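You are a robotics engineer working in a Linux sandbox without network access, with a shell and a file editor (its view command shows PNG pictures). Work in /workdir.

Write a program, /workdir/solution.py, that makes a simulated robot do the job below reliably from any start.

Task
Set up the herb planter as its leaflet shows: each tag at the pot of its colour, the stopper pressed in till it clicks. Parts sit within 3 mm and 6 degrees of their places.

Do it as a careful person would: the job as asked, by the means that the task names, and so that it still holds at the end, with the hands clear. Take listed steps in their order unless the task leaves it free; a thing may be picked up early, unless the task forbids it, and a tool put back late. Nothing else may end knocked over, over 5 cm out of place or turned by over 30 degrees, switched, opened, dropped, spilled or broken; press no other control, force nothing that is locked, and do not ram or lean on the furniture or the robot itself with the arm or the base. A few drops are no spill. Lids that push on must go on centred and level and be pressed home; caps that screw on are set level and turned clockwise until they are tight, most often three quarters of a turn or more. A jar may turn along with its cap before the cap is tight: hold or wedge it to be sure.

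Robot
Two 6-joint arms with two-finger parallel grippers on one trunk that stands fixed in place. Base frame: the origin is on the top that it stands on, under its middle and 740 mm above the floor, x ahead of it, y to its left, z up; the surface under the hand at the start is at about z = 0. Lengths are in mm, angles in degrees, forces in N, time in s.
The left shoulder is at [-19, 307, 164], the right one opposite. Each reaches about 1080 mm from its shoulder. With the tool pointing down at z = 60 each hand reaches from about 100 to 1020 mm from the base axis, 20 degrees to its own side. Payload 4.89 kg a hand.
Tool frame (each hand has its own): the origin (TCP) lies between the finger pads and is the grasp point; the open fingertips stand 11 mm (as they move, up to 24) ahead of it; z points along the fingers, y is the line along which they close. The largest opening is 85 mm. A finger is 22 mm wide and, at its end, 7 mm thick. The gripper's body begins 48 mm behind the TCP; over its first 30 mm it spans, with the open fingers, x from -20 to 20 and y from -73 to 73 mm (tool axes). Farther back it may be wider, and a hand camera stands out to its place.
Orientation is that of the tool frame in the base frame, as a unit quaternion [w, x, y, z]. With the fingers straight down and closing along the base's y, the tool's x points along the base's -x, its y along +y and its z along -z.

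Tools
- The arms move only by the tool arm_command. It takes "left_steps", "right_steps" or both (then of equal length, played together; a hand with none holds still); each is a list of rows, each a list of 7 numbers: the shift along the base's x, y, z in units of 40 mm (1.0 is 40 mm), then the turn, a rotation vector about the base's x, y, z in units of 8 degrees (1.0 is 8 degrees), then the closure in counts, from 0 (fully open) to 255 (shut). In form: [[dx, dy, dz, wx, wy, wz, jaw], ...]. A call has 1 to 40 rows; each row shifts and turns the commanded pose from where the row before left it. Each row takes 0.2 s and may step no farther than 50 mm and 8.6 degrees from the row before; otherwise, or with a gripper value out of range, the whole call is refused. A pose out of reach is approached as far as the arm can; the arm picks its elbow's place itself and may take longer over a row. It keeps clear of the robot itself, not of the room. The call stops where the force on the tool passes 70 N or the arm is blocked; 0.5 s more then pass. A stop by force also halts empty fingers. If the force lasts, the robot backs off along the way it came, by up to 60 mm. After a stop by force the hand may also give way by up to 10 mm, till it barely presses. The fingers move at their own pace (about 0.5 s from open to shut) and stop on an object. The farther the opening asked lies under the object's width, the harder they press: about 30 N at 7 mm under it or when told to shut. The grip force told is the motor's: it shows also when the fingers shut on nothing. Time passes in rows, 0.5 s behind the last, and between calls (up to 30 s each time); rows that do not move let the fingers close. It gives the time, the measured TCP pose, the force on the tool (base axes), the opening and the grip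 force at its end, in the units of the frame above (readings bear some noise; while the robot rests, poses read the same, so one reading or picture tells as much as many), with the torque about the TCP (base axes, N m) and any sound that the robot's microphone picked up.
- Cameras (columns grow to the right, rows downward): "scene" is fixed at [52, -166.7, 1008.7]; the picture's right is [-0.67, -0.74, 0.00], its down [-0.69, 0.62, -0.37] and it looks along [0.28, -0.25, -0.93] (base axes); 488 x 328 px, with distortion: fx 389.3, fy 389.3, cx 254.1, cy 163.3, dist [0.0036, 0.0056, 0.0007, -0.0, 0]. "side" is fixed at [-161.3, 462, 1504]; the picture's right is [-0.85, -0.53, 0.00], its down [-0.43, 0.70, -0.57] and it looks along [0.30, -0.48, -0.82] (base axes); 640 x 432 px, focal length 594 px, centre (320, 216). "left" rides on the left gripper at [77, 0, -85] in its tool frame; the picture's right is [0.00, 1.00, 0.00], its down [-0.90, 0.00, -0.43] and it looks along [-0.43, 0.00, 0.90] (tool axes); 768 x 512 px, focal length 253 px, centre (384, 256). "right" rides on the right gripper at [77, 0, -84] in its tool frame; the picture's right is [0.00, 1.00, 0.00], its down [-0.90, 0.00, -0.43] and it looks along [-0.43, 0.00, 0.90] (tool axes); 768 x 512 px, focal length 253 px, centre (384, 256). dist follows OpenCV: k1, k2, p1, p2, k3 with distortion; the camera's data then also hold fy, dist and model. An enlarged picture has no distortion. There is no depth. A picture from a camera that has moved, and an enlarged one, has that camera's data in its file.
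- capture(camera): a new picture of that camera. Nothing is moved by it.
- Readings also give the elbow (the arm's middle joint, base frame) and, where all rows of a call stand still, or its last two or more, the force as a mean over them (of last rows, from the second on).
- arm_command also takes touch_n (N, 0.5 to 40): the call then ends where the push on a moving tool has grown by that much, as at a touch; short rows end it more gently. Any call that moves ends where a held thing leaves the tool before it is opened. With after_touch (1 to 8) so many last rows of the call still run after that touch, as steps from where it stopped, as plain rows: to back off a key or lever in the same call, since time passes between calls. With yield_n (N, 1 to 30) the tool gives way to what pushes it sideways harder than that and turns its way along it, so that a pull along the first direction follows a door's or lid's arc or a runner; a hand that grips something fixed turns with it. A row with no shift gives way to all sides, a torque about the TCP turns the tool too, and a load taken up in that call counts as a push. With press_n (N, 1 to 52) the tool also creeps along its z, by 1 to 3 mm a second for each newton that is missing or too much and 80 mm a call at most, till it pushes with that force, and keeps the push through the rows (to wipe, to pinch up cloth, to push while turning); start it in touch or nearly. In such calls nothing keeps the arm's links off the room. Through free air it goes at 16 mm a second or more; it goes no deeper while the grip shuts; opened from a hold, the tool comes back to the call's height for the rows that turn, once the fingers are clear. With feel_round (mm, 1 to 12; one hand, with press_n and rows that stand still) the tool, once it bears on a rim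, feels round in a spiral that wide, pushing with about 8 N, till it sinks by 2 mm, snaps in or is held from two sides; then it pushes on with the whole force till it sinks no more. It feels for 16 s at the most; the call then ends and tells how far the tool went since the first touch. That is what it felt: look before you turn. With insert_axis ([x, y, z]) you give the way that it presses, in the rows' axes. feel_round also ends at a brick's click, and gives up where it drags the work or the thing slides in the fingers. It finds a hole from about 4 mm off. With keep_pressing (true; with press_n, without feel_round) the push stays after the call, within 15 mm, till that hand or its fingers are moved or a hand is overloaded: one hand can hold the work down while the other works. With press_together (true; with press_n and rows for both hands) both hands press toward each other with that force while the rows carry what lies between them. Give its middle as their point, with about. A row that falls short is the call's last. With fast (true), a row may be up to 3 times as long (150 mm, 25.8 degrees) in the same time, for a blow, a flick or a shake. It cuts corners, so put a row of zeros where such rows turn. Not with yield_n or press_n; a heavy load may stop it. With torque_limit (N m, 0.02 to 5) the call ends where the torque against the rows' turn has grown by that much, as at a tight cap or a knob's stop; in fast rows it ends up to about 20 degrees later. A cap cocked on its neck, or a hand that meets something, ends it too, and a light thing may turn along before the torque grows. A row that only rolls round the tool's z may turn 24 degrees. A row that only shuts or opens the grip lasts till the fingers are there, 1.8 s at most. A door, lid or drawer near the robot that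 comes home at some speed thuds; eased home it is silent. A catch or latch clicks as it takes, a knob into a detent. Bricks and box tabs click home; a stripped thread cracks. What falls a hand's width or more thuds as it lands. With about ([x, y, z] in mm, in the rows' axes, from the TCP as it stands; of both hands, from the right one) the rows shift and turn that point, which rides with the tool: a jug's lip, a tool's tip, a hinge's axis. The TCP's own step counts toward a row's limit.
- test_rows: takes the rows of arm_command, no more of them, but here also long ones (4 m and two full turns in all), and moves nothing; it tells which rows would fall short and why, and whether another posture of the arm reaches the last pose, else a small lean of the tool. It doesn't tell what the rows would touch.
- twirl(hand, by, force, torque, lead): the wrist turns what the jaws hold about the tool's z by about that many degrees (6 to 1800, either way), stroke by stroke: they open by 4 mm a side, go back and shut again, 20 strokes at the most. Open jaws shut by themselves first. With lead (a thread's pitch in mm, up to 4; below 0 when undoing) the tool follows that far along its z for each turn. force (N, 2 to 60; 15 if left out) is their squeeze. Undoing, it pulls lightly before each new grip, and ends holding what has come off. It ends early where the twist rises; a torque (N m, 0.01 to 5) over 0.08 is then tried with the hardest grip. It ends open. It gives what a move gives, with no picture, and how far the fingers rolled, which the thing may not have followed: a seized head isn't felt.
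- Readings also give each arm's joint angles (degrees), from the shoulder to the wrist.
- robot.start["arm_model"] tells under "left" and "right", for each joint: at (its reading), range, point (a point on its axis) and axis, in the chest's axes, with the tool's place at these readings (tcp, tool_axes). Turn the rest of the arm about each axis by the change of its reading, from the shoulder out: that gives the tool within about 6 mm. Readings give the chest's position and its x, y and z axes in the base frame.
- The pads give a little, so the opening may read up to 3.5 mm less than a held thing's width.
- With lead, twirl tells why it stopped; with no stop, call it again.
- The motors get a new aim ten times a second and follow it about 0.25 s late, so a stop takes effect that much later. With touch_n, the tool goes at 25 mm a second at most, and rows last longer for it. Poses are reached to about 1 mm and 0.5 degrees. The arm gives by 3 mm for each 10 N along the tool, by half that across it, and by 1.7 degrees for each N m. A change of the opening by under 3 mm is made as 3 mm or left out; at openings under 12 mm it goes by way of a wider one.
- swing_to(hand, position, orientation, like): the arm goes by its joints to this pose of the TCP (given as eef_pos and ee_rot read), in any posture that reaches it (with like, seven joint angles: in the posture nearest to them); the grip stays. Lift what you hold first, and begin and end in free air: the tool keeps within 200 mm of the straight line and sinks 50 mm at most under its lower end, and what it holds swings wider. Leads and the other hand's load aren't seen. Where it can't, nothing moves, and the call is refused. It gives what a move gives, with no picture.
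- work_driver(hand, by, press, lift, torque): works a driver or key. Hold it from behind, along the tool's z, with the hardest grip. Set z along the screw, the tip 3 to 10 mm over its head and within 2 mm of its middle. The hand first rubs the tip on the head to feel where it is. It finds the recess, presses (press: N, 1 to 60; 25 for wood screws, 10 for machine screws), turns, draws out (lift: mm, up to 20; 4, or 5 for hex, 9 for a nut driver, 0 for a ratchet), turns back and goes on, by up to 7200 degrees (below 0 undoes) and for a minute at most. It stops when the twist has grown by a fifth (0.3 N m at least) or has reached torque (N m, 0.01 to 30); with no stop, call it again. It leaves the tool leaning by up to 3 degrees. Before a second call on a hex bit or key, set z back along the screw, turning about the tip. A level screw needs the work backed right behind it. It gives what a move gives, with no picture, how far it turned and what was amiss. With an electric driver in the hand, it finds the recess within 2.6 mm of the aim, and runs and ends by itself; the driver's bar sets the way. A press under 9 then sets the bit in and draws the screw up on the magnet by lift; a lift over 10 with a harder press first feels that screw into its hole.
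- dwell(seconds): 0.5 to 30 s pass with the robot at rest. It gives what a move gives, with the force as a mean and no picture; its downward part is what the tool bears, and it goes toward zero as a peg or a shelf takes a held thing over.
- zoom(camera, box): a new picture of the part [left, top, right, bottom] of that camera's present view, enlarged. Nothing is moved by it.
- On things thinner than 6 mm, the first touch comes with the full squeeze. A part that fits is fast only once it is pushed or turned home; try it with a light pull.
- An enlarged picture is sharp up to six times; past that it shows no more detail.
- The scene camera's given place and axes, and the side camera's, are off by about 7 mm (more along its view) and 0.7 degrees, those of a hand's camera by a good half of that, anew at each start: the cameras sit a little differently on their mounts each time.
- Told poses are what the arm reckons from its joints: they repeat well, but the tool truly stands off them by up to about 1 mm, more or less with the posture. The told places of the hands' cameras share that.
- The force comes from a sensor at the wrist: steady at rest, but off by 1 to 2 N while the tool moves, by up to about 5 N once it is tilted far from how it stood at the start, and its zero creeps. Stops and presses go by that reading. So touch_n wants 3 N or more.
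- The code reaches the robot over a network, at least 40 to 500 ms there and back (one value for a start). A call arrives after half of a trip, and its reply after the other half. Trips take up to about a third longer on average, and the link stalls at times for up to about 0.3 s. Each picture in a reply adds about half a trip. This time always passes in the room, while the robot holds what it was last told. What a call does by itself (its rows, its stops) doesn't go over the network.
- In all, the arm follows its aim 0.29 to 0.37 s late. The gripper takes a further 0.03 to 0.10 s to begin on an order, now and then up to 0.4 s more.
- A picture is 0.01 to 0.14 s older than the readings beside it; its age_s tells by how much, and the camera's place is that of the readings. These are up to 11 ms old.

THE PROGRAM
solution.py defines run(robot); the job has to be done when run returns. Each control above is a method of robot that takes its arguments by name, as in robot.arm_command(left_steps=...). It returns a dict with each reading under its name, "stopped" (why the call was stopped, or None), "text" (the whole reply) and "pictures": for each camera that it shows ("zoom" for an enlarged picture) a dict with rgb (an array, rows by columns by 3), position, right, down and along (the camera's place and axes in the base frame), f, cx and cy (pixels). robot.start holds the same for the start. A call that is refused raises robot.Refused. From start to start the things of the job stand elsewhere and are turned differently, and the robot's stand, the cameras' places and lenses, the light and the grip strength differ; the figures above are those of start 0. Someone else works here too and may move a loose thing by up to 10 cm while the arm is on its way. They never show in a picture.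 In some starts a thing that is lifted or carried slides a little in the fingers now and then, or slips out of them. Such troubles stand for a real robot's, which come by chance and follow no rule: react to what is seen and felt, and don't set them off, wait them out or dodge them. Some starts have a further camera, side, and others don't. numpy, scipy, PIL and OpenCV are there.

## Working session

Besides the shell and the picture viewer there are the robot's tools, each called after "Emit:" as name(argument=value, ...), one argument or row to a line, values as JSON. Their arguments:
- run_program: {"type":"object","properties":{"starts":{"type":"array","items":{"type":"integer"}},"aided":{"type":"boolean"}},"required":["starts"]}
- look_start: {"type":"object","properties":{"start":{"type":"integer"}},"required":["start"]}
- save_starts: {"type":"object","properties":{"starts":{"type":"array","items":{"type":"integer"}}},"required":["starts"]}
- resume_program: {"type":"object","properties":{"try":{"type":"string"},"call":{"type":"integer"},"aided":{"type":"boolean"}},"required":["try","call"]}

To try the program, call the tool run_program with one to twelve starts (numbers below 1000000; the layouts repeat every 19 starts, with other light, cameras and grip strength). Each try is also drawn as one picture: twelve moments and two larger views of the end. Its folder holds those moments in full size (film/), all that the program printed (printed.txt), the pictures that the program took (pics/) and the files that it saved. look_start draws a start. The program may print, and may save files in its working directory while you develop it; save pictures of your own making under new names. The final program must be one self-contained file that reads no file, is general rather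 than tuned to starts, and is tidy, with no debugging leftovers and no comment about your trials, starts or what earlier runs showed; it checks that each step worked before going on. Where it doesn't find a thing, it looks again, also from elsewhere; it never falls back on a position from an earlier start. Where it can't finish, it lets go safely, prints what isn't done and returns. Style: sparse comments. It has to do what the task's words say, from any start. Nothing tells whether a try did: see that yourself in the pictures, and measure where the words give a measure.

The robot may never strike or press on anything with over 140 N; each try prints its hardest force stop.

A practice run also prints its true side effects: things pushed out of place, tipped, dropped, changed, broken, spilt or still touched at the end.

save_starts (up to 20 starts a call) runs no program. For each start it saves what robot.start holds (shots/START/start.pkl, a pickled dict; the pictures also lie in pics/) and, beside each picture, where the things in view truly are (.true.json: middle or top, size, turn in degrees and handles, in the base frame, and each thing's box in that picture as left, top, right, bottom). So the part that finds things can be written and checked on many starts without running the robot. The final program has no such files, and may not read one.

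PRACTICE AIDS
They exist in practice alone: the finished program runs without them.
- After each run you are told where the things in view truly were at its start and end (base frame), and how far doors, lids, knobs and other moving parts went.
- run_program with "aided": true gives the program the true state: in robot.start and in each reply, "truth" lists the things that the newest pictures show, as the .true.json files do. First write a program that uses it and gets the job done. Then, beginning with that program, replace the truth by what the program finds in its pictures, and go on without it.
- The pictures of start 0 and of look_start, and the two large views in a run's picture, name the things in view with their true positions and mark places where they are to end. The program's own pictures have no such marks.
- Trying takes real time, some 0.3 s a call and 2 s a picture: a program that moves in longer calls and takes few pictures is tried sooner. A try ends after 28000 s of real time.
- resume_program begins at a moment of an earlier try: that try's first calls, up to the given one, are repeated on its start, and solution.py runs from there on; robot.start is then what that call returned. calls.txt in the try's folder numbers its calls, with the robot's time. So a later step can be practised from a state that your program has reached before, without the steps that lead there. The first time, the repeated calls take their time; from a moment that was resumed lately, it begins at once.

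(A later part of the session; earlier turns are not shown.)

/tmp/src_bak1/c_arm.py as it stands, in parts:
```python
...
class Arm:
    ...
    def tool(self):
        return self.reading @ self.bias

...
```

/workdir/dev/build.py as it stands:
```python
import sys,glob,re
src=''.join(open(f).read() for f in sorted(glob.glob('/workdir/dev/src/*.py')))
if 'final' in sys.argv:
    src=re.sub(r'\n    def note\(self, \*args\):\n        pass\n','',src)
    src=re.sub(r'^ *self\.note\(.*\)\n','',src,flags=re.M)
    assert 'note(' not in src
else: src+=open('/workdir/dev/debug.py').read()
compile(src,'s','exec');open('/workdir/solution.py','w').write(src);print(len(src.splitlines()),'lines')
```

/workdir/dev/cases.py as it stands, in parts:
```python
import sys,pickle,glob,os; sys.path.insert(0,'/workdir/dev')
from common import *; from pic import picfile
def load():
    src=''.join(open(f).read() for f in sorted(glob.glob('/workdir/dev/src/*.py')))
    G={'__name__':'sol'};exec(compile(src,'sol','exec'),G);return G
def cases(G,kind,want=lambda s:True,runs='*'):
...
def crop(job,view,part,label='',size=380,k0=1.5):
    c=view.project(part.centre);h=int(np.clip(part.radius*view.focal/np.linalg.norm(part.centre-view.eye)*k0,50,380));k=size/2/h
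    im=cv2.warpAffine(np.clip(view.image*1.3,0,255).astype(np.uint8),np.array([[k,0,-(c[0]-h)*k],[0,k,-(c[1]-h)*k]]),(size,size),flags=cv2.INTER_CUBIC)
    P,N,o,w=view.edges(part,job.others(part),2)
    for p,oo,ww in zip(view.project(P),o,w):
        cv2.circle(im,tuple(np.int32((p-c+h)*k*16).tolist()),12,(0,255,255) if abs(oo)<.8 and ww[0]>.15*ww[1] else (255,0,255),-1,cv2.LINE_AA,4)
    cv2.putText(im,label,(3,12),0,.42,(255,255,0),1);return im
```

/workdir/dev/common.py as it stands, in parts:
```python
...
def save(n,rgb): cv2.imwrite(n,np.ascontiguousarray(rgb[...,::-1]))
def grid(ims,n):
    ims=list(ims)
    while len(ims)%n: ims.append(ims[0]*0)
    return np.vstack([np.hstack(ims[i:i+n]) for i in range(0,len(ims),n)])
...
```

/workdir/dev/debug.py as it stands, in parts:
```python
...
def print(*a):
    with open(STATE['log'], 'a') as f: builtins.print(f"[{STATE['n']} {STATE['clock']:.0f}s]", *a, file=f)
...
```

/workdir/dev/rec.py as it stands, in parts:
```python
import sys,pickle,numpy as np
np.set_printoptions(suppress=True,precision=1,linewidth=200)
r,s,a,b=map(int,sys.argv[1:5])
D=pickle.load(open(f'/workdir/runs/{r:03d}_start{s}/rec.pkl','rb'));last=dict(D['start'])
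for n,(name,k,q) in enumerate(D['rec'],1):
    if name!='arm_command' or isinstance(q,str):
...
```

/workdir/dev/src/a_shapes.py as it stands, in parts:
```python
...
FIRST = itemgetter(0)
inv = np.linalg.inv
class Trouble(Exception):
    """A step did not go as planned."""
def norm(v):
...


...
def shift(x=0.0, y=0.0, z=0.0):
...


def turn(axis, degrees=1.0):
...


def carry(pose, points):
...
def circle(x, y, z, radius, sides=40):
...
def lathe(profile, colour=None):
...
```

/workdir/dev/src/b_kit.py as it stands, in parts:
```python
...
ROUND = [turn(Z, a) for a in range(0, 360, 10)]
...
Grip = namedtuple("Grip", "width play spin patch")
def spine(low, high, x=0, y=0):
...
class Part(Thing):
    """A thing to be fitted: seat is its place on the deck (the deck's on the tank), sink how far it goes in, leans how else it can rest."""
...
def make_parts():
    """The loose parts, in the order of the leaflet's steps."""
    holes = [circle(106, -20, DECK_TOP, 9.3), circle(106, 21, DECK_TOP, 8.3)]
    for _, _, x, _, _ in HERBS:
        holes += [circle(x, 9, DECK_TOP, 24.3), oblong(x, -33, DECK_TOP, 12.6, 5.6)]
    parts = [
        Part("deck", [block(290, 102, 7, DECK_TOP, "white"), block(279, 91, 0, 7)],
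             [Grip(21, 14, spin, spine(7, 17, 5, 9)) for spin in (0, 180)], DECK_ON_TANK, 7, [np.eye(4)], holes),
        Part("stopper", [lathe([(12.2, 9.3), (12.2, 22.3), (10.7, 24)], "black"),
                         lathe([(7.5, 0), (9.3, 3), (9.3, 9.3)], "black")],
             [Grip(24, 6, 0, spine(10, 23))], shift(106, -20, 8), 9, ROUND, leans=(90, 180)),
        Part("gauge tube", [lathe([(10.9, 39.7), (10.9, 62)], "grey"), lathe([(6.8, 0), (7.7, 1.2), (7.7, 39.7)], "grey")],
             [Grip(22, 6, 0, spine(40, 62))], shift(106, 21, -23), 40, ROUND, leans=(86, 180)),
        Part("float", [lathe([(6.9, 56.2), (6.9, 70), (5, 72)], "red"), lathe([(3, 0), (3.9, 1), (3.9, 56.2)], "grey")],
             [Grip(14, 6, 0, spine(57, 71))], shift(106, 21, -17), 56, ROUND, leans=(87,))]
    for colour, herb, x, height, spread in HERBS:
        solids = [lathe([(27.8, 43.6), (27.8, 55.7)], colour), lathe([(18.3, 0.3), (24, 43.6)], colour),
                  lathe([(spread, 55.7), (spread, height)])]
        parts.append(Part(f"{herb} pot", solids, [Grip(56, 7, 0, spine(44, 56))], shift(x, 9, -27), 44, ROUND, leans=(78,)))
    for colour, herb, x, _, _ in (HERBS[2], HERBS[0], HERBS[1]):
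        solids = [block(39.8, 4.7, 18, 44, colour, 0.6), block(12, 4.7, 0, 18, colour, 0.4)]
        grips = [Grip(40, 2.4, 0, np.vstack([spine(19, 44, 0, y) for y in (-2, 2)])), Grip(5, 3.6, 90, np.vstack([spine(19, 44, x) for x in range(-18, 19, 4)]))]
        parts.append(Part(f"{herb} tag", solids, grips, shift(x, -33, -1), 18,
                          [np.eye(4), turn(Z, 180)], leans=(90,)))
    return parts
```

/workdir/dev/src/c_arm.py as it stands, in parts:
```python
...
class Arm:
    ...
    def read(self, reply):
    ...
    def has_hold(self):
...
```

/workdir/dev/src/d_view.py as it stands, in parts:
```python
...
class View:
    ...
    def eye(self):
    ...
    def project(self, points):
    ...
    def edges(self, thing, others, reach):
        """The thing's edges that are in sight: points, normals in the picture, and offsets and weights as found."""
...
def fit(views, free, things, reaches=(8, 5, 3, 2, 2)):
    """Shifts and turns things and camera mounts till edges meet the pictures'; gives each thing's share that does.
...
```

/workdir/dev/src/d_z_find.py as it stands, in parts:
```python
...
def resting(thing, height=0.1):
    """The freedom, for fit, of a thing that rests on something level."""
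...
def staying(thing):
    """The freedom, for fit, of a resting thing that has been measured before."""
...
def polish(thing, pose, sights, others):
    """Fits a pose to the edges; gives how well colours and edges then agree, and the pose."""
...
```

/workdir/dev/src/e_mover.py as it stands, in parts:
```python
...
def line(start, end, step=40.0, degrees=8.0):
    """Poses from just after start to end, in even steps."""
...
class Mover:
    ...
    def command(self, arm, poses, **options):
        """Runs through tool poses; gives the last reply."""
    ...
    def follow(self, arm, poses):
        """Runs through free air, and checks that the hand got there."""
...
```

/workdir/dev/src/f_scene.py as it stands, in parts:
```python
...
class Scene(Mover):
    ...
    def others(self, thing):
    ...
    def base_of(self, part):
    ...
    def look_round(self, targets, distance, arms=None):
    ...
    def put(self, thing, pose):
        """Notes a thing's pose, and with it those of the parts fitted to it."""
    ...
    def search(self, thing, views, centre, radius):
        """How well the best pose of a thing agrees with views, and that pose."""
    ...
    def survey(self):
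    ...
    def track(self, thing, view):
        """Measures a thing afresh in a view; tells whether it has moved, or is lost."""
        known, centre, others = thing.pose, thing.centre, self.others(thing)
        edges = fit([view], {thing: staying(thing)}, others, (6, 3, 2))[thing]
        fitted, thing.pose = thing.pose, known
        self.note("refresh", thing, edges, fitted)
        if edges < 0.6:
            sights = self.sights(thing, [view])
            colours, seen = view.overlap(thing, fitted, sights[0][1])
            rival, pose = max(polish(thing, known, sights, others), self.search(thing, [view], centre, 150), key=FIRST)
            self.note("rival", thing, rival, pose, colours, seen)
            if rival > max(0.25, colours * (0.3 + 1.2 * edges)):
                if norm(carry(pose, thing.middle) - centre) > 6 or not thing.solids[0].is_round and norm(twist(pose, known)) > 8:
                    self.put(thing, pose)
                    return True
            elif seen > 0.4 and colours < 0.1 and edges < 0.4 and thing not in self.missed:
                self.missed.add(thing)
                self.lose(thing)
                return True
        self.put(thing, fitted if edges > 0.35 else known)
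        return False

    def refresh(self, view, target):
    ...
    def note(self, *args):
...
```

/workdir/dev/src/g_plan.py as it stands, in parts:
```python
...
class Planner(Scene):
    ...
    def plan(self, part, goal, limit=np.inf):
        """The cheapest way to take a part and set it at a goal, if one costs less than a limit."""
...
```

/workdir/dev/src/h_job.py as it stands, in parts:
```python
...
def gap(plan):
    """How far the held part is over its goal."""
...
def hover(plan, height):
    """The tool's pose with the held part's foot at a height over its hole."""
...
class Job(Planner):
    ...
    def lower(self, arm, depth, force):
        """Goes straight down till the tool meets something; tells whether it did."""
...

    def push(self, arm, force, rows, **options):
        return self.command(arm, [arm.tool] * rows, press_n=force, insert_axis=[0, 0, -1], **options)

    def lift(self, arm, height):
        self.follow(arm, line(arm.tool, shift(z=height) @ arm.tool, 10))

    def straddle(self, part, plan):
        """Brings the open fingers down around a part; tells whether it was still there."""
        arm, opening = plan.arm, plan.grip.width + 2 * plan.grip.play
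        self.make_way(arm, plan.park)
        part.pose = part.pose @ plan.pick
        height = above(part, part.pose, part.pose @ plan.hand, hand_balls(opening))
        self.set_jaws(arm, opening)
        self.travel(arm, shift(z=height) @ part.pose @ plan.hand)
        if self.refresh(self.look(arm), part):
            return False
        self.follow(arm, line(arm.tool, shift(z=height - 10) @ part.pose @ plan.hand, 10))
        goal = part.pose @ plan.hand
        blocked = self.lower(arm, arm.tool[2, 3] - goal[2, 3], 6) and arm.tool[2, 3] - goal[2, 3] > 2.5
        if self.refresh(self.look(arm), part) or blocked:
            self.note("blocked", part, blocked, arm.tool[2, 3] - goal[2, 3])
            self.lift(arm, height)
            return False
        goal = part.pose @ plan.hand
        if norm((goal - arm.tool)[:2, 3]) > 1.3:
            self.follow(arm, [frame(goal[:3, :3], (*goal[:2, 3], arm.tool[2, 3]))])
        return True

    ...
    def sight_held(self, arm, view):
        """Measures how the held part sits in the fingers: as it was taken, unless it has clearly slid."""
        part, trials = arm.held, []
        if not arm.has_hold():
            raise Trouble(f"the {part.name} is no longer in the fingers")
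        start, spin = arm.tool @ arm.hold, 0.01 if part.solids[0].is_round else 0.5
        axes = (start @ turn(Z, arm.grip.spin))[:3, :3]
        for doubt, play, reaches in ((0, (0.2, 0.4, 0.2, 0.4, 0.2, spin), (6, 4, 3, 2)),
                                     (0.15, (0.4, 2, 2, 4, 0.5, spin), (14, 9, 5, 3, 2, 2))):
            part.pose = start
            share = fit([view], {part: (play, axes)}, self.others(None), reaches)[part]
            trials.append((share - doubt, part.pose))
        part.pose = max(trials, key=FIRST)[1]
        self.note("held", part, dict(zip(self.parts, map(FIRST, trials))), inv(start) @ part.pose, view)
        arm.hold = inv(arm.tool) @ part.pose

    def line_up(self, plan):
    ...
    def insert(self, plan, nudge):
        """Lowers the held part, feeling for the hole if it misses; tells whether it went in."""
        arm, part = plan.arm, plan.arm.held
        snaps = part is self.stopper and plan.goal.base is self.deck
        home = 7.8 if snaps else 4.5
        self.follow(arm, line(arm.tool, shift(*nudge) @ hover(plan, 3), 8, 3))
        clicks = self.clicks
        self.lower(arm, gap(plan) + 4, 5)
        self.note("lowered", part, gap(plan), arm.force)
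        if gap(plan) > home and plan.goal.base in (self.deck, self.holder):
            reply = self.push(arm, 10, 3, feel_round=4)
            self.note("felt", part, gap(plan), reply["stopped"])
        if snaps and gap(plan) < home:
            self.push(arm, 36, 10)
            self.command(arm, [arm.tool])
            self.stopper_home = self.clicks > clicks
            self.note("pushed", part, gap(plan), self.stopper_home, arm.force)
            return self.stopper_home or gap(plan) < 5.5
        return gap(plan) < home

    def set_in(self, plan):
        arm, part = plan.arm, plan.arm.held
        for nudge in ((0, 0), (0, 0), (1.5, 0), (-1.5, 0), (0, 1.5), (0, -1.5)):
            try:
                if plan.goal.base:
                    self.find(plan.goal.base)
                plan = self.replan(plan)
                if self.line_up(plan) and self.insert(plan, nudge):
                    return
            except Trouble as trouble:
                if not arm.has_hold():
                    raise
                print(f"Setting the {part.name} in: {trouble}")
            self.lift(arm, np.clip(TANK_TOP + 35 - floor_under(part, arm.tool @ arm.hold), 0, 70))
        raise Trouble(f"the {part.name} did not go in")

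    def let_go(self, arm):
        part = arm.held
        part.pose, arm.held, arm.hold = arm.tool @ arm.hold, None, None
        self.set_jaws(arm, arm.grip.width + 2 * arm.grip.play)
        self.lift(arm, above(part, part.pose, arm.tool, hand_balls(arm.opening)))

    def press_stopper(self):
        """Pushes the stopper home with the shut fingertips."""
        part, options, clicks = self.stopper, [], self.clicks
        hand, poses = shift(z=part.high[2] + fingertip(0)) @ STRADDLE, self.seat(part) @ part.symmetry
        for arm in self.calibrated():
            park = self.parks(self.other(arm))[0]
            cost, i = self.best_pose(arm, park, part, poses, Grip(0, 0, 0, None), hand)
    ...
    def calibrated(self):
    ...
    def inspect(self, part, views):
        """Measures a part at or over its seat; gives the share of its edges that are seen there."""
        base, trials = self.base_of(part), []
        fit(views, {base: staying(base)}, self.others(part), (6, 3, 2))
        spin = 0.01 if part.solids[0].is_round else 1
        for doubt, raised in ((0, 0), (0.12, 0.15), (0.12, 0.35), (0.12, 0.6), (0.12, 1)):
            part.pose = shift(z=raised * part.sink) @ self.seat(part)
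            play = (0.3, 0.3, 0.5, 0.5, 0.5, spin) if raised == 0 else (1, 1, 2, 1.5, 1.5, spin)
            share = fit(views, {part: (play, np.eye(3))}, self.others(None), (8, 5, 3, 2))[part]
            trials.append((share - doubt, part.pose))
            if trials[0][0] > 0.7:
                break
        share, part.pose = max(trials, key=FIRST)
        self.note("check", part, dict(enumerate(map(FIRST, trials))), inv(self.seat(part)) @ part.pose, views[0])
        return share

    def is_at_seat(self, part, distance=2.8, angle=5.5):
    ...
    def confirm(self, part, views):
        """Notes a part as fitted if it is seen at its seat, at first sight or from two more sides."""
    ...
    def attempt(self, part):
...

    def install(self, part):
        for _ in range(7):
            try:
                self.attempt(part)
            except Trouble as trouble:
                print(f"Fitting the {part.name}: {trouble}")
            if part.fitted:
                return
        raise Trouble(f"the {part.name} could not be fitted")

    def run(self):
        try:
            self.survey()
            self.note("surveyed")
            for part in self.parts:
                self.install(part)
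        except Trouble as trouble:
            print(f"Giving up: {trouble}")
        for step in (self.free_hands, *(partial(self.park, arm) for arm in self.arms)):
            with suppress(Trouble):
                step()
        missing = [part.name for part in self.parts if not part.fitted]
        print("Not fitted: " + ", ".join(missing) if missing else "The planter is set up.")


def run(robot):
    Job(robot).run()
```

View /tmp/p.png

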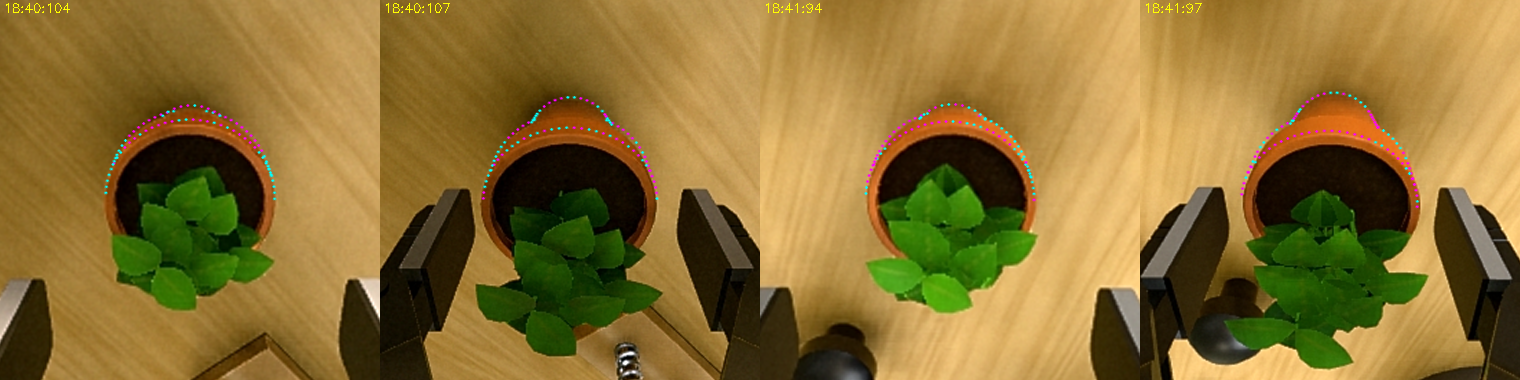

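```bash
cd /workdir && python - <<'E'
p='dev/src/b_kit.py';s=open(p).read()
s=s.replace("""                  lathe([(spread, 55.7), (spread, height)])]
        parts.append(Part(f"{herb} pot", solids, [Grip(56, 7, 0, spine(44, 56))], shift(x, 9, -27), 44, ROUND, leans=(78,)))""",
"""                  lathe([(12, 55.7), (spread, 70), (spread, height)])]
        parts.append(Part(f"{herb} pot", solids, [Grip(56, 7, 0, spine(44, 56))], shift(x, 9, -27), 44, ROUND,
                          [circle(0, 0, 55.7, 24.9)], leans=(78,)))""")
open(p,'w').write(s)
E
cat > /tmp/t4.py <<'E'
import sys; sys.path.insert(0,'/workdir/dev')
from cases import *
np.set_printoptions(suppress=True,precision=1,linewidth=200)
G=load();globals().update({k:G[k] for k in ('fit','shift','turn','Z','carry','inv','staying','resting','norm')})
ims=[]
for s,job,part,(view,) in cases(G,'track',lambda s:'pot' in s['part']):
    known=part.pose;out=[]
    for fr,re in ((staying,(6,3,2)),(resting,(10,6,3,2))):
        part.pose=known
        sh=fit([view],{part:fr(part)},job.others(part),re)[part]
        out.append((sh,(part.centre-s['true']['centre'])[:2]))
    P,N,o,w=view.edges(part,job.others(part),3);L=carry(inv(part.pose),P);r=norm(L[:,:2]);k=norm(P-view.eye)/view.focal
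    outw=np.sign((N*(view.project(carry(part.pose,L*(1.05,1.05,1)))-view.project(P))).sum(1))
    f=lambda m:f'{np.median((o*k*outw)[m&(w[:,0]>.15*w[:,1])]):+.2f}({m.sum()})'
    print(s['id'],part.name.ljust(10),*[f'{a:.2f} {b}' for a,b in out],'inner',f((r<26)&(L[:,2]>55)),'outer',f((r>26)&(L[:,2]>55)),'low',f((r>26)&(L[:,2]<50)),'foot',f(L[:,2]<2))
    if len(ims)<6 and len(ims)*0==0 and s['id'].startswith('18:40'): ims.append(crop(job,view,part,s['id'],260,1.1))
save('/tmp/p.png',grid(ims,6))
E
OMP_NUM_THREADS=1 python /tmp/t4.py 2>&1 | grep -v -i warn
```

```text
  return _methods._mean(a, axis=axis, dtype=dtype,
  ret = ret.dtype.type(ret / rcount)
18:0:93 basil pot  0.84 [0.3 0.6] 0.77 [0.4 0.2] inner -0.47(25) outer +0.05(39) low +0.28(27) foot +0.53(12)
18:0:96 basil pot  0.63 [0.4 0.6] 0.60 [0.5 0.8] inner -0.38(32) outer +0.08(39) low +0.37(22) foot +0.38(16)
18:0:110 chive pot  0.78 [0.6 0.5] 0.87 [ 0.5 -0.1] inner -0.05(48) outer -0.03(52) low +0.40(31) foot +0.84(12)
18:0:113 chive pot  0.76 [0.4 0.2] 0.65 [ 0.2 -0.4] inner +0.02(47) outer +0.05(52) low +0.45(23) foot +0.76(16)
18:0:127 thyme pot  0.74 [0.2 0.4] 0.91 [0.5 0.6] inner -0.36(36) outer +0.12(44) low +0.13(32) foot +nan(0)
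18:0:130 thyme pot  0.76 [0.5 0.7] 0.76 [0.6 0.8] inner -0.29(36) outer +0.06(44) low +0.25(28) foot +0.37(8)
18:40:104 basil pot  0.52 [1.1 4.1] 0.88 [0.9 1.1] inner -0.37(24) outer +0.05(39) low +0.34(29) foot +0.47(12)
18:40:107 basil pot  0.44 [1.4 4.1] 0.60 [1.4 1.1] inner -0.30(30) outer +0.15(38) low +0.35(23) foot +0.47(14)
18:40:126 chive pot  0.68 [1.2 1.3] 0.82 [1.1 0.7] inner -0.14(47) outer +0.14(52) low +0.38(34) foot +0.45(11)
18:40:129 chive pot  0.59 [1. 1.] 0.58 [1.  0.7] inner -0.24(47) outer +0.20(52) low +0.33(24) foot +0.35(16)
18:40:143 thyme pot  0.79 [1.1 0.4] 0.79 [1.1 0.4] inner -0.24(38) outer +0.05(46) low +0.42(28) foot +0.59(12)
18:40:146 thyme pot  0.65 [1.2 0.3] 0.61 [1.4 0.2] inner -0.06(40) outer +0.06(46) low +0.62(24) foot +0.74(16)
18:41:94 basil pot  0.50 [-0.7  1.6] 0.78 [-0.8  0.9] inner -0.06(25) outer +0.06(39) low +0.48(27) foot +0.40(13)
18:41:97 basil pot  0.51 [-1.   1.4] 0.54 [-1.1  1. ] inner -0.05(32) outer +0.19(39) low +0.51(22) foot +0.71(15)
18:41:111 chive pot  0.80 [0.3 0.9] 0.85 [0.2 0.4] inner -0.09(47) outer +0.13(52) low +0.35(28) foot +0.46(13)
18:41:114 chive pot  0.74 [0.2 1. ] 0.77 [0.3 0.7] inner -0.19(47) outer +0.23(52) low +0.26(21) foot +0.46(15)
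18:41:177 chive pot  0.94 [-0.4  0.8] 0.92 [-0.6  0.9] inner -0.16(40) outer +0.10(46) low +0.16(24) foot +nan(0)
18:41:180 chive pot  0.93 [-0.7  0.7] 0.95 [-0.8  0.7] inner -0.10(40) outer +0.19(44) low +0.13(22) foot +nan(0)
18:41:194 thyme pot  0.81 [0.1 1.1] 0.71 [-0.   1.3] inner -0.03(39) outer +0.29(47) low +0.55(25) foot +0.73(14)
18:41:197 thyme pot  0.67 [-0.2  1.2] 0.51 [-0.3  1.6] inner -0.01(41) outer +0.14(46) low +0.54(21) foot +0.70(15)
```

View /tmp/p.png

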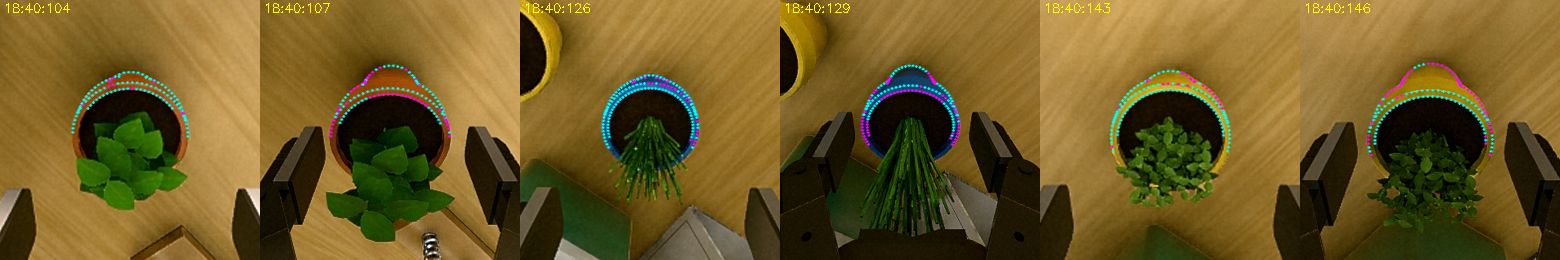

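```bash
cd /workdir && python - <<'E'
p='dev/src/b_kit.py';s=open(p).read()
s=s.replace("lathe([(27.8, 43.6), (27.8, 55.7)], colour), lathe([(18.3, 0.3), (24, 43.6)], colour)","lathe([(28, 43.6), (28, 55.7)], colour), lathe([(18.8, 0.3), (24.1, 43.6)], colour)").replace("55.7, 24.9","55.7, 24.6")
open(p,'w').write(s)

p='dev/src/f_scene.py';s=open(p).read()
old=s[s.index("        known, centre, others = thing.pose, thing.centre, self.others(thing)\n"):s.index("        self.note(\"refresh\", thing, edges, fitted)")]
new="""        known, centre, others = thing.pose, thing.centre, self.others(thing)
        edges, fitted = best_fit([view], thing, others, [(0, known, staying(thing), (6, 3, 2)),
                                                         (0.1, known, resting(thing), (8, 5, 3, 2))])
"""
s=s.replace(old,new)
s=s.replace("""            rival, pose = max(polish(thing, known, sights, others), self.search(thing, [view], centre, 150), key=FIRST)
""","""            rival, pose = max(polish(thing, known, sights, others), self.search(thing, [view], centre, 150), key=FIRST)
""")
s=s.replace("""        self.put(thing, fitted if edges > 0.35 else known)
        return False
""","""        self.put(thing, fitted if edges > 0.35 else known)
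        return norm(thing.centre - centre) > 6
""")
open(p,'w').write(s)

p='dev/src/d_view.py';s=open(p).read()
s+='''

def best_fit(views, thing, others, trials):
    """The best share and pose out of trials: each a doubt, a pose to begin at, a freedom and reaches."""
    before, results = thing.pose, []
    for doubt, thing.pose, freedom, reaches in trials:
        results.append((fit(views, {thing: freedom}, others, reaches)[thing] - doubt, thing.pose))
        if results[0][0] > 0.75:
            break
    thing.pose = before
    return max(results, key=FIRST)
'''
s=s.replace("""    for doubt, thing.pose, freedom, reaches in trials:
""","""    for doubt, pose, freedom, reaches in trials:
        thing.pose = pose
""")
open(p,'w').write(s)

p='dev/src/h_job.py';s=open(p).read()
old=s[s.index("        part, trials = arm.held, []\n"):s.index("        arm.hold = inv(arm.tool) @ part.pose\n")]
new="""        part = arm.held
        if not arm.has_hold():
            raise Trouble(f"the {part.name} is no longer in the fingers")
        start, spin = arm.tool @ arm.hold, 0.01 if part.solids[0].is_round else 0.5
        axes = (start @ turn(Z, arm.grip.spin))[:3, :3]
        trials = [(0, start, ((0.2, 0.3, 0.2, 0.4, 0.2, spin), axes), (6, 4, 3, 2))]
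        trials += [(0.1, shift(z=-drop) @ start, ((0.2, 0.3, 1, 0.4, 0.2, spin), axes), (6, 4, 3, 2)) for drop in (4, 8)]
        trials += [(0.2, start, ((0.4, 2, 2, 4, 0.5, spin), axes), (14, 9, 5, 3, 2, 2))]
        share, part.pose = best_fit([view], part, self.others(None), trials)
        self.note("held", part, {0: share}, inv(start) @ part.pose, view)
"""
s=s.replace(old,new)
old=s[s.index("        base, trials = self.base_of(part), []\n"):s.index("        return share\n")]
new="""        base, seat = self.base_of(part), self.seat(part)
        edges, pose = best_fit(views, base, self.others(part), [(0, base.pose, staying(base), (6, 3, 2)),
                                                                (0.1, base.pose, resting(base), (8, 5, 3, 2))])
        base.pose = pose if edges > 0.35 else base.pose
        seat, spin = self.seat(part), 0.01 if part.solids[0].is_round else 1
        trials = [(0, seat, ((0.3, 0.3, 0.5, 0.5, 0.5, spin), np.eye(3)), (8, 5, 3, 2))]
        trials += [(0.12, shift(z=raised * part.sink) @ seat, ((1, 1, 2, 1.5, 1.5, spin), np.eye(3)), (8, 5, 3, 2))
                   for raised in (0.15, 0.35, 0.6, 1)]
        share, part.pose = best_fit(views, part, self.others(None), trials)
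        self.note("check", part, {0: share}, inv(seat) @ part.pose, views[0])
"""
new=new.replace("base, seat = self.base_of(part), self.seat(part)","base = self.base_of(part)")
s=s.replace(old,new)
s=s.replace("""        return self.command(arm, [arm.tool] * rows, press_n=force, insert_axis=[0, 0, -1], **options)
""","""        \"\"\"Presses straight down, and eases off.\"\"\"
        self.command(arm, [arm.tool] * rows, press_n=force, insert_axis=[0, 0, -1], **options)
        depth = arm.tool[2, 3]
        self.command(arm, [shift(z=0.3 * np.clip(arm.force[2] - 3, 0, force)) @ arm.tool] * 2)
""")
s=s.replace("        depth = arm.tool[2, 3]\n","")
old=s[s.index("        snaps = part is self.stopper and plan.goal.base is self.deck\n"):s.index("    def set_in(self, plan):")]
new="""        snaps = part is self.stopper and plan.goal.base is self.deck
        self.follow(arm, line(arm.tool, shift(*nudge) @ hover(plan, 3), 8, 3))
        clicks = self.clicks
        self.lower(arm, gap(plan) + 6, 5)
        self.note("lowered", part, gap(plan), arm.force)
        if gap(plan) > (7.5 if snaps else 5.5) and plan.goal.base in (self.deck, self.holder):
            self.push(arm, 10, 3, feel_round=4)
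            self.note("felt", part, gap(plan))
        if snaps and gap(plan) < 13:
            self.push(arm, 36, 10)
            self.stopper_home = self.clicks > clicks
            self.note("pushed", part, gap(plan), self.stopper_home, arm.force)
        # a part may have slid down in the fingers unseen, so a little short of the full depth counts
        if not (snaps and self.stopper_home) and gap(plan) > (np.clip(part.sink - 5, 4.5, 14) if plan.goal.base else 14):
            return False
        arm.hold = inv(arm.tool) @ shift(z=-gap(plan)) @ arm.tool @ arm.hold
        return True

"""
s=s.replace(old,new)
open(p,'w').write(s)
E
OMP_NUM_THREADS=1 python /tmp/t4.py 2>&1 | grep -v -i warn | cut -c1-130; python dev/rec.py 18 0 154 158;  python dev/rec.py 18 40 54 58; python dev/rec.py 18 41 262 266
```

```text
  return _methods._mean(a, axis=axis, dtype=dtype,
  ret = ret.dtype.type(ret / rcount)
18:0:93 basil pot  0.88 [0.4 0.5] 0.88 [0.4 0.3] inner -0.05(24) outer -0.01(40) low +0.08(27) foot +0.07(13)
18:0:96 basil pot  0.94 [0.5 0.6] 0.91 [0.7 0.7] inner -0.03(31) outer -0.02(40) low +0.23(22) foot +0.02(16)
18:0:110 chive pot  0.77 [0.6 0.5] 0.81 [0.5 0.2] inner +0.05(46) outer -0.33(52) low -0.01(30) foot +0.10(12)
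18:0:113 chive pot  0.82 [0.4 0.2] 0.83 [0.3 0. ] inner +0.02(47) outer +0.02(52) low +0.05(21) foot +0.00(16)
18:0:127 thyme pot  0.95 [0.3 0.6] 0.95 [0.5 0.7] inner -0.01(35) outer -0.01(45) low +0.04(32) foot +nan(0)
18:0:130 thyme pot  0.89 [0.5 0.9] 0.93 [0.6 0.9] inner +0.03(35) outer -0.08(44) low +0.09(28) foot -0.04(9)
18:40:104 basil pot  0.43 [1.  4.3] 0.89 [1.  1.1] inner +0.00(23) outer -0.06(40) low +0.13(28) foot -0.01(11)
18:40:107 basil pot  0.47 [1.3 4.3] 0.92 [1.4 1.1] inner -0.02(30) outer +0.00(39) low +0.18(22) foot +0.03(15)
18:40:126 chive pot  0.85 [1.2 1.1] 0.83 [1.2 0.8] inner +0.11(47) outer +0.12(52) low +0.06(32) foot -0.11(10)
18:40:129 chive pot  0.85 [1.1 0.8] 0.83 [1.1 0.7] inner -0.04(46) outer +0.06(52) low +0.20(24) foot -0.04(16)
18:40:143 thyme pot  0.88 [1.1 0.5] 0.89 [1.2 0.6] inner +0.03(38) outer -0.13(46) low +0.18(28) foot +0.06(12)
18:40:146 thyme pot  0.85 [1.1 0.4] 0.80 [1.1 0.3] inner -0.03(40) outer -0.01(46) low +0.29(24) foot -0.03(16)
18:41:94 basil pot  0.52 [-0.8  1.5] 0.76 [-0.7  0.6] inner +0.01(24) outer -0.23(39) low +0.10(27) foot +0.08(13)
18:41:97 basil pot  0.68 [-0.9  1.2] 0.89 [-1.   0.7] inner -0.03(31) outer +0.03(39) low +0.09(21) foot +0.07(15)
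18:41:111 chive pot  0.79 [0.2 0.8] 0.81 [0.2 0.6] inner +0.05(47) outer -0.02(53) low -0.01(27) foot -0.08(13)
18:41:114 chive pot  0.82 [0.3 0.8] 0.82 [0.3 0.7] inner +0.03(47) outer +0.05(52) low +0.05(21) foot -0.04(16)
18:41:177 chive pot  0.95 [-0.4  0.7] 0.94 [-0.5  0.8] inner +0.03(40) outer -0.05(46) low -0.11(24) foot +nan(0)
18:41:180 chive pot  0.85 [-0.7  0.7] 0.82 [-0.8  0.7] inner +0.14(40) outer -0.03(44) low -0.14(22) foot +nan(0)
18:41:194 thyme pot  0.95 [0.  0.9] 0.95 [-0.   0.9] inner -0.03(37) outer +0.07(47) low +0.08(25) foot -0.12(14)
18:41:197 thyme pot  0.87 [-0.3  1. ] 0.86 [-0.3  1.2] inner -0.05(40) outer +0.04(47) low +0.09(21) foot -0.00(15)
154 r 2 {} want [ 396.2 -398.8  134.4] got [ 396.7 -399.1  134.1] F [-0.2  0.  -0.4] w 40.0 jaw 26  
155 r 9 {'touch_n': 5} want [ 396.7 -399.1  109.3] got [ 396.4 -399.3  130.8] F [-1.2 -0.9  0.3] w 40.0 jaw 26 stopped in row 4 (right hand): the force on the to 
156 r 3 {'press_n': 10, 'insert_axis': [0, 0, -1], 'feel_round': 4} want [ 396.4 -399.3  130.8] got [ 396.6 -399.1  113.8] F [-1.5 -0.2  0.7] w 40.0 jaw 26 stopped in row 3 (right hand): it sank and bears a 
157 r 3 {} want [ 396.6 -399.1  113.8] got [ 396.6 -399.1  113.8] F [-1.3  0.1 -0.2] w 44.9 jaw 45  
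158 r 5 {} want [ 396.6 -399.1  145.2] got [ 396.6 -399.1  144.4] F [-0.9 -0.6 -0.8] w 44.9 jaw 45  
54 l 2 {} want [ 411.9 -268.9  122.4] got [ 412.1 -268.7  122.5] F [ 0.3  0.6 -0.1] w 24.0 jaw 10  
55 l 6 {'touch_n': 5} want [ 412.1 -268.7  106.4] got [ 412.3 -269.2  111.9] F [0.3 0.4 1.3] w 24.0 jaw 10 stopped in row 6 (left hand): the force on the too 
56 l 10 {'press_n': 36, 'insert_axis': [0, 0, -1]} want [ 412.3 -269.2  111.9] got [ 412.  -269.5  110.6] F [-2.7 10.7 35.9] w 24.0 jaw 10  ['heard: snap']
57 l 1 {} want [ 412.  -269.5  110.6] got [ 412.  -269.5  110.6] F [-2.8 10.4 35.8] w 24.0 jaw 10  
58 l 3 {} want [ 412.  -269.5  110.6] got [ 411.9 -269.4  110.6] F [0.3 0.8 0.3] w 35.8 jaw 36  
262 l 2 {} want [ 397.1 -155.3  134.6] got [ 396.9 -155.4  134.4] F [ 0.9  0.9 -0.8] w 4.8 jaw 0  
263 l 9 {'touch_n': 5} want [ 396.9 -155.4  109.6] got [ 397.4 -155.3  133.3] F [ 1.  -0.3 -0.8] w 4.8 jaw 0 stopped in row 3 (left hand): the force on the too 
264 l 3 {'press_n': 10, 'insert_axis': [0, 0, -1], 'feel_round': 4} want [ 397.4 -155.3  133.3] got [ 399.3 -156.9  114.8] F [-6.2 -1.8  6.6] w 5.2 jaw 0  
265 l 3 {} want [ 399.3 -156.9  114.8] got [ 399.3 -156.9  114.9] F [ 0.8  0.8 -1.1] w 12.0 jaw 12  
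266 l 5 {} want [ 399.3 -156.9  148.6] got [ 402.  -154.7  145. ] F [ 1.   0.4 -1.4] w 12.0 jaw 12  
```

```bash
cd /workdir && python - <<'E'
p='dev/src/h_job.py';s=open(p).read()
old=s[s.index("    def push(self, arm, force, rows, **options):"):s.index("    def straddle(self, part, plan):")]
new='''    def push(self, arm, force, rows, **options):
        self.command(arm, [arm.tool] * rows, press_n=force, insert_axis=[0, 0, -1], **options)

    def lift(self, arm, height):
        """Goes straight up; after a push, part of the first move only takes the load off."""
        end = shift(z=height) @ arm.tool
        self.command(arm, line(arm.tool, end, 10) + [end])
        if norm((end - arm.tool)[:3, 3]) > 4:
            self.follow(arm, line(arm.tool, end, 10))

'''
s=s.replace(old,new)
s=s.replace("""            self.push(arm, 36, 10)
""","""            self.push(arm, 36, 10)
            self.command(arm, [arm.tool])
""")
open(p,'w').write(s)
E
cat > /tmp/t5.py <<'E'
import sys; sys.path.insert(0,'/workdir/dev')
from cases import *
np.set_printoptions(suppress=True,precision=1,linewidth=200)
G=load();globals().update({k:G[k] for k in ('fit','shift','turn','Z','carry','inv','staying','resting','norm')})
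runs=sys.argv[1] if len(sys.argv)>1 else '*'
for drop in (0,5,9):
  E=[]
  for s,job,part,(view,) in cases(G,'sight_held',runs=runs):
    if not s['true']: continue
    arm=view.arm;T=arm.tool@arm.hold
    e0=carry(T,part.middle)-s['true']['centre']
    if drop: arm.hold=inv(arm.tool)@shift(z=drop-e0[2])@T
    job.sight_held(arm,view);e=part.centre-s['true']['centre'];E.append(e)
    if norm(e[:2])>max(2,norm(e0[:2])+.7) or abs(e[2])>3+drop/2: print(drop,s['id'],part.name,e0,e)
  print(drop,np.abs(E).mean(0))
E
OMP_NUM_THREADS=1 python /tmp/t5.py
```

```text
0 18:41:144 chive pot [-0.2  2.6  3.9] [-0.2  2.2  3.8]
0 18:41:150 chive pot [0.1 2.1 4.1] [0.3 2.4 3.9]
0 18:41:152 chive pot [0.3 2.4 4.4] [0.4 2.2 4.3]
0 18:41:158 chive pot [-0.2  3.3  4.4] [0.1 3.1 4.3]
0 18:41:160 chive pot [-0.4  3.1  4.4] [-0.3  2.9  4.3]
0 18:41:166 chive pot [-1.1  1.7  3.5] [-1.   1.8  3.3]
0 18:41:168 chive pot [-0.9  2.   4.2] [-0.7  1.9  4.1]
0 [0.5 0.9 1. ]
5 18:41:86 float [-0.3  0.5 -0.3] [-1.2  1.9  2.5]
5 [0.5 0.9 1.5]
9 18:40:111 basil pot [ 3.5  2.  -0.2] [3.2 1.8 8.9]
9 18:40:205 chive tag [ 0.3 -1.4 -0.4] [ 0.3 -1.6  9. ]
9 18:40:207 chive tag [ 0.3 -1.1  0.1] [ 0.1 -1.2  9. ]
9 18:41:86 float [-0.3  0.5 -0.3] [-0.3  0.5  9. ]
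9 [0.6 0.9 1.6]
```

```bash
cd /workdir && python - <<'E'
p='dev/src/h_job.py';s=open(p).read()
old=s[s.index("    def install(self, part):"):s.index("        for step in (self.free_hands")]
new='''    def install(self, part):
        for _ in range(7):
            if part.fitted:
                return
            try:
                self.attempt(part)
            except Trouble as trouble:
                print(f"Fitting the {part.name}: {trouble}")
        if not part.fitted:
            raise Trouble(f"the {part.name} could not be fitted")

    def review(self):
        """Looks the planter over once more, for parts that have since left their seats."""
        views = self.look_round([carry(self.deck.pose, (x, 0, 30)) for x in (-70, 90)], 230, self.calibrated())
        for part in self.parts[1:]:
            part.fitted = False
            self.confirm(part, views)

    def run(self):
        try:
            self.survey()
            self.note("surveyed")
            for part in self.parts:
                self.install(part)
            self.review()
            for part in self.parts:
                self.install(part)
        except Trouble as trouble:
            print(f"Giving up: {trouble}")
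'''
s=s.replace(old,new)
open(p,'w').write(s)
E
python dev/build.py
```

```text
1720 lines
```

Emit:
run_program(
  starts=[45,46,55,56,42,43],
  aided=true,
)

```text
start 45: the program ran to its end; ended at 714 s after 267 calls; force stops 0; side effects: none; picture: runs/019_start45/film.png
truly, at the start (base frame, mm): planter deck middle [207.0, -207.0, 9.0], turned 63.0 degrees; orange basil pot middle [306.0, 115.0, 46.0], turned -101.0 degrees; orange basil tag middle [397.0, -537.0, 27.0], turned -102.0 degrees; blue chive pot middle [564.0, 83.0, 57.0], turned 134.0 degrees; blue chive tag middle [385.0, -591.0, 27.0], turned -102.0 degrees; yellow thyme pot middle [268.0, 16.0, 44.0], turned -95.0 degrees; yellow thyme tag middle [408.0, -483.0, 27.0], turned -102.0 degrees; gauge tube middle [181.0, -480.0, 31.0], turned 77.0 degrees; gauge float middle [457.0, -550.0, 41.0], turned -102.0 degrees; filler stopper middle [504.0, -602.0, 12.0], turned 80.0 degrees; herb planter leaflet middle [637.0, -246.0, 133.0], turned -86.0 degrees; planter tank middle [433.0, -260.0, 34.0], turned -90.0 degrees; return spring middle [428.0, 203.0, 40.0], turned -90.0 degrees; spring holder middle [428.0, 230.0, 16.0], turned -90.0 degrees; return spring middle [428.0, 257.0, 40.0], turned -90.0 degrees; post cap middle [333.0, 225.0, 10.0], turned -90.0 degrees
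truly, at the end (base frame, mm): planter deck middle [432.0, -260.0, 70.0], turned -90.0 degrees; orange basil pot middle [441.0, -159.0, 80.0], turned -140.0 degrees; orange basil tag middle [399.0, -159.0, 82.0], turned -90.0 degrees; blue chive pot middle [442.0, -230.0, 91.0], turned 104.0 degrees; blue chive tag middle [400.0, -230.0, 82.0], turned 90.0 degrees; yellow thyme pot middle [442.0, -300.0, 78.0], turned -143.0 degrees; yellow thyme tag middle [399.0, -300.0, 82.0], turned -90.0 degrees; gauge tube middle [454.0, -366.0, 69.0], turned -43.0 degrees; gauge float middle [454.0, -366.0, 80.0], turned -111.0 degrees; filler stopper middle [412.0, -365.0, 88.0], turned 28.0 degrees
[206 547s] Fitting the basil tag: the fingers did not get around the basil tag
[267 714s] The planter is set up.

start 46: the program ran to its end; ended at 557 s after 237 calls; force stops 0; side effects: none; picture: runs/019_start46/film.png
truly, at the start (base frame, mm): planter deck middle [193.0, -185.0, 9.0], turned 43.0 degrees; orange basil pot middle [408.0, 93.0, 46.0], turned -34.0 degrees; orange basil tag middle [311.0, -459.0, 27.0], turned -87.0 degrees; blue chive pot middle [558.0, 132.0, 57.0], turned -105.0 degrees; blue chive tag middle [314.0, -514.0, 27.0], turned -87.0 degrees; yellow thyme pot middle [304.0, 16.0, 44.0], turned 154.0 degrees; yellow thyme tag middle [309.0, -404.0, 27.0], turned -87.0 degrees; gauge tube middle [170.0, -360.0, 31.0], turned -22.0 degrees; gauge float middle [373.0, -456.0, 41.0], turned -87.0 degrees; filler stopper middle [433.0, -485.0, 12.0], turned 127.0 degrees; planter parts holder middle [343.0, -457.0, 12.0], turned -87.0 degrees; planter tank middle [433.0, -160.0, 34.0], turned -90.0 degrees; herb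 planter leaflet middle [607.0, -156.0, 133.0], turned -91.0 degrees
truly, at the end (base frame, mm): planter deck middle [434.0, -160.0, 70.0], turned -90.0 degrees; orange basil pot middle [443.0, -61.0, 80.0], turned -55.0 degrees; orange basil tag middle [400.0, -60.0, 82.0], turned -91.0 degrees; blue chive pot middle [443.0, -131.0, 91.0], turned -126.0 degrees; blue chive tag middle [401.0, -131.0, 82.0], turned -90.0 degrees; yellow thyme pot middle [442.0, -200.0, 78.0], turned 125.0 degrees; yellow thyme tag middle [400.0, -200.0, 82.0], turned -90.0 degrees; gauge tube middle [455.0, -267.0, 69.0], turned 0.0 degrees; gauge float middle [454.0, -267.0, 80.0], turned -147.0 degrees; filler stopper middle [413.0, -266.0, 81.0], turned 88.0 degrees
[237 557s] The planter is set up.

start 55: the program ran to its end; ended at 340 s after 146 calls; force stops 0; side effects: none; picture: runs/019_start55/film.png
truly, at the start (base frame, mm): planter deck middle [238.0, -111.0, 9.0], turned 86.0 degrees; orange basil pot middle [381.0, 270.0, 46.0], turned 104.0 degrees; orange basil tag middle [321.0, -389.0, 27.0], turned -89.0 degrees; blue chive pot middle [293.0, 112.0, 57.0], turned 162.0 degrees; blue chive tag middle [322.0, -444.0, 27.0], turned -89.0 degrees; yellow thyme pot middle [237.0, 212.0, 44.0], turned 43.0 degrees; yellow thyme tag middle [320.0, -334.0, 27.0], turned -89.0 degrees; gauge tube middle [101.0, -123.0, 31.0], turned 21.0 degrees; gauge float middle [383.0, -388.0, 41.0], turned -89.0 degrees; filler stopper middle [439.0, -445.0, 12.0], turned -77.0 degrees; herb planter leaflet middle [574.0, -29.0, 133.0], turned -95.0 degrees; planter tank middle [383.0, -110.0, 34.0], turned -90.0 degrees; planter parts holder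 middle [353.0, -388.0, 12.0], turned -89.0 degrees
truly, at the end (base frame, mm): planter deck middle [383.0, -110.0, 70.0], turned -90.0 degrees; orange basil pot middle [381.0, 270.0, 46.0], turned 104.0 degrees; orange basil tag middle [321.0, -389.0, 27.0], turned -89.0 degrees; blue chive pot middle [293.0, 112.0, 57.0], turned 162.0 degrees; blue chive tag middle [322.0, -444.0, 27.0], turned -89.0 degrees; yellow thyme pot middle [237.0, 212.0, 44.0], turned 43.0 degrees; yellow thyme tag middle [320.0, -334.0, 27.0], turned -89.0 degrees; gauge tube middle [101.0, -123.0, 31.0], turned 21.0 degrees; gauge float middle [383.0, -388.0, 41.0], turned -89.0 degrees; filler stopper middle [366.0, -221.0, 90.0], turned 155.0 degrees
[41 123s] Fitting the stopper: the fingers did not close on the stopper
[61 171s] Fitting the stopper: what the hand held has slipped out
[72 195s] Fitting the stopper: the fingers did not close on the stopper
[145 332s] Giving up: the stopper could not be fitted
[146 340s] Not fitted: stopper, gauge tube, float, basil pot, chive pot, thyme pot, thyme tag, basil tag, chive tag

start 56: the program ran to its end; ended at 199 s after 64 calls; force stops 0; side effects: none; picture: runs/019_start56/film.png
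truly, at the start (base frame, mm): planter deck middle [197.0, -203.0, 9.0], turned 120.0 degrees; orange basil pot middle [354.0, 111.0, 46.0], turned 97.0 degrees; orange basil tag middle [297.0, -523.0, 27.0], turned -82.0 degrees; blue chive pot middle [418.0, -38.0, 57.0], turned -3.0 degrees; blue chive tag middle [305.0, -578.0, 27.0], turned -82.0 degrees; yellow thyme pot middle [316.0, 19.0, 44.0], turned -23.0 degrees; yellow thyme tag middle [289.0, -469.0, 27.0], turned -82.0 degrees; gauge tube middle [195.0, -396.0, 31.0], turned 105.0 degrees; gauge float middle [358.0, -514.0, 41.0], turned -82.0 degrees; filler stopper middle [350.0, -626.0, 13.0], turned 2.0 degrees; herb planter leaflet middle [629.0, -203.0, 133.0], turned -93.0 degrees; planter tank middle [433.0, -260.0, 34.0], turned -90.0 degrees; planter parts holder middle [328.0, -519.0, 12.0], turned -82.0 degrees; return spring middle [428.0, 203.0, 40.0], turned -90.0 degrees
truly, at the end (base frame, mm): planter deck middle [434.0, -261.0, 70.0], turned -90.0 degrees; orange basil pot middle [354.0, 111.0, 46.0], turned 97.0 degrees; orange basil tag middle [297.0, -523.0, 27.0], turned -82.0 degrees; blue chive pot middle [418.0, -38.0, 57.0], turned -3.0 degrees; blue chive tag middle [305.0, -578.0, 27.0], turned -82.0 degrees; yellow thyme pot middle [316.0, 19.0, 44.0], turned -23.0 degrees; yellow thyme tag middle [289.0, -469.0, 27.0], turned -82.0 degrees; gauge tube middle [195.0, -396.0, 31.0], turned 105.0 degrees; gauge float middle [358.0, -514.0, 41.0], turned -82.0 degrees; filler stopper middle [350.0, -626.0, 13.0], turned 2.0 degrees
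[63 163s] Fitting the stopper: no hand gets at the stopper
[63 163s] Fitting the stopper: no hand gets at the stopper
[63 163s] Fitting the stopper: no hand gets at the stopper
[63 163s] Fitting the stopper: no hand gets at the stopper
[63 163s] Fitting the stopper: no hand gets at the stopper
[63 163s] Fitting the stopper: no hand gets at the stopper
[63 163s] Fitting the stopper: no hand gets at the stopper
[63 163s] Giving up: the stopper could not be fitted

start 42: the program ran to its end; ended at 479 s after 250 calls; force stops 0; side effects: none; picture: runs/019_start42/film.png
truly, at the start (base frame, mm): planter deck middle [131.0, -175.0, 9.0], turned -163.0 degrees; orange basil pot middle [349.0, 106.0, 46.0], turned -29.0 degrees; orange basil tag middle [337.0, -471.0, 27.0], turned -89.0 degrees; blue chive pot middle [502.0, 27.0, 57.0], turned -68.0 degrees; blue chive tag middle [339.0, -526.0, 27.0], turned -89.0 degrees; yellow thyme pot middle [225.0, 58.0, 44.0], turned 86.0 degrees; yellow thyme tag middle [336.0, -416.0, 27.0], turned -89.0 degrees; gauge tube middle [296.0, -333.0, 31.0], turned 32.0 degrees; gauge float middle [399.0, -470.0, 41.0], turned -89.0 degrees; filler stopper middle [326.0, -601.0, 12.0], turned -154.0 degrees; planter parts holder middle [369.0, -470.0, 12.0], turned -89.0 degrees; planter tank middle [383.0, -210.0, 34.0], turned -90.0 degrees; herb planter leaflet middle [565.0, -273.0, 133.0], turned -86.0 degrees; return spring middle [378.0, 253.0, 40.0], turned -90.0 degrees; spring holder middle [378.0, 280.0, 16.0], turned -90.0 degrees; return spring middle [378.0, 307.0, 40.0], turned -90.0 degrees
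truly, at the end (base frame, mm): planter deck middle [382.0, -209.0, 70.0], turned -90.0 degrees; orange basil pot middle [391.0, -109.0, 80.0], turned -49.0 degrees; orange basil tag middle [349.0, -109.0, 82.0], turned 90.0 degrees; blue chive pot middle [391.0, -179.0, 91.0], turned -89.0 degrees; blue chive tag middle [348.0, -179.0, 82.0], turned -90.0 degrees; yellow thyme pot middle [390.0, -249.0, 78.0], turned 36.0 degrees; yellow thyme tag middle [349.0, -249.0, 82.0], turned -91.0 degrees; gauge tube middle [402.0, -316.0, 69.0], turned 43.0 degrees; gauge float middle [402.0, -316.0, 80.0], turned -99.0 degrees; filler stopper middle [361.0, -315.0, 81.0], turned -104.0 degrees
[250 479s] The planter is set up.

start 43: the program ran to its end; ended at 611 s after 228 calls; force stops 0; side effects: none; picture: runs/019_start43/film.png
truly, at the start (base frame, mm): planter deck middle [151.0, -162.0, 9.0], turned -161.0 degrees; orange basil pot middle [369.0, 144.0, 46.0], turned 79.0 degrees; orange basil tag middle [322.0, -420.0, 27.0], turned -88.0 degrees; blue chive pot middle [371.0, 54.0, 57.0], turned -1.0 degrees; blue chive tag middle [324.0, -475.0, 27.0], turned -88.0 degrees; yellow thyme pot middle [277.0, 124.0, 44.0], turned 103.0 degrees; yellow thyme tag middle [320.0, -365.0, 27.0], turned -88.0 degrees; gauge tube middle [236.0, -311.0, 31.0], turned 136.0 degrees; gauge float middle [384.0, -418.0, 41.0], turned -88.0 degrees; filler stopper middle [343.0, -532.0, 12.0], turned -136.0 degrees; herb planter leaflet middle [646.0, -131.0, 133.0], turned -90.0 degrees; planter tank middle [433.0, -160.0, 34.0], turned -90.0 degrees; planter parts holder middle [354.0, -419.0, 12.0], turned -88.0 degrees; return spring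 middle [428.0, 303.0, 40.0], turned -90.0 degrees
truly, at the end (base frame, mm): planter deck middle [433.0, -159.0, 70.0], turned -90.0 degrees; orange basil pot middle [442.0, -60.0, 80.0], turned 59.0 degrees; orange basil tag middle [400.0, -58.0, 82.0], turned -90.0 degrees; blue chive pot middle [442.0, -129.0, 91.0], turned -21.0 degrees; blue chive tag middle [399.0, -129.0, 82.0], turned 90.0 degrees; yellow thyme pot middle [442.0, -199.0, 78.0], turned 63.0 degrees; yellow thyme tag middle [399.0, -198.0, 82.0], turned -90.0 degrees; gauge tube middle [453.0, -265.0, 69.0], turned 155.0 degrees; gauge float middle [454.0, -265.0, 80.0], turned -19.0 degrees; filler stopper middle [412.0, -265.0, 81.0], turned -36.0 degrees
[228 610s] The planter is set up.
```

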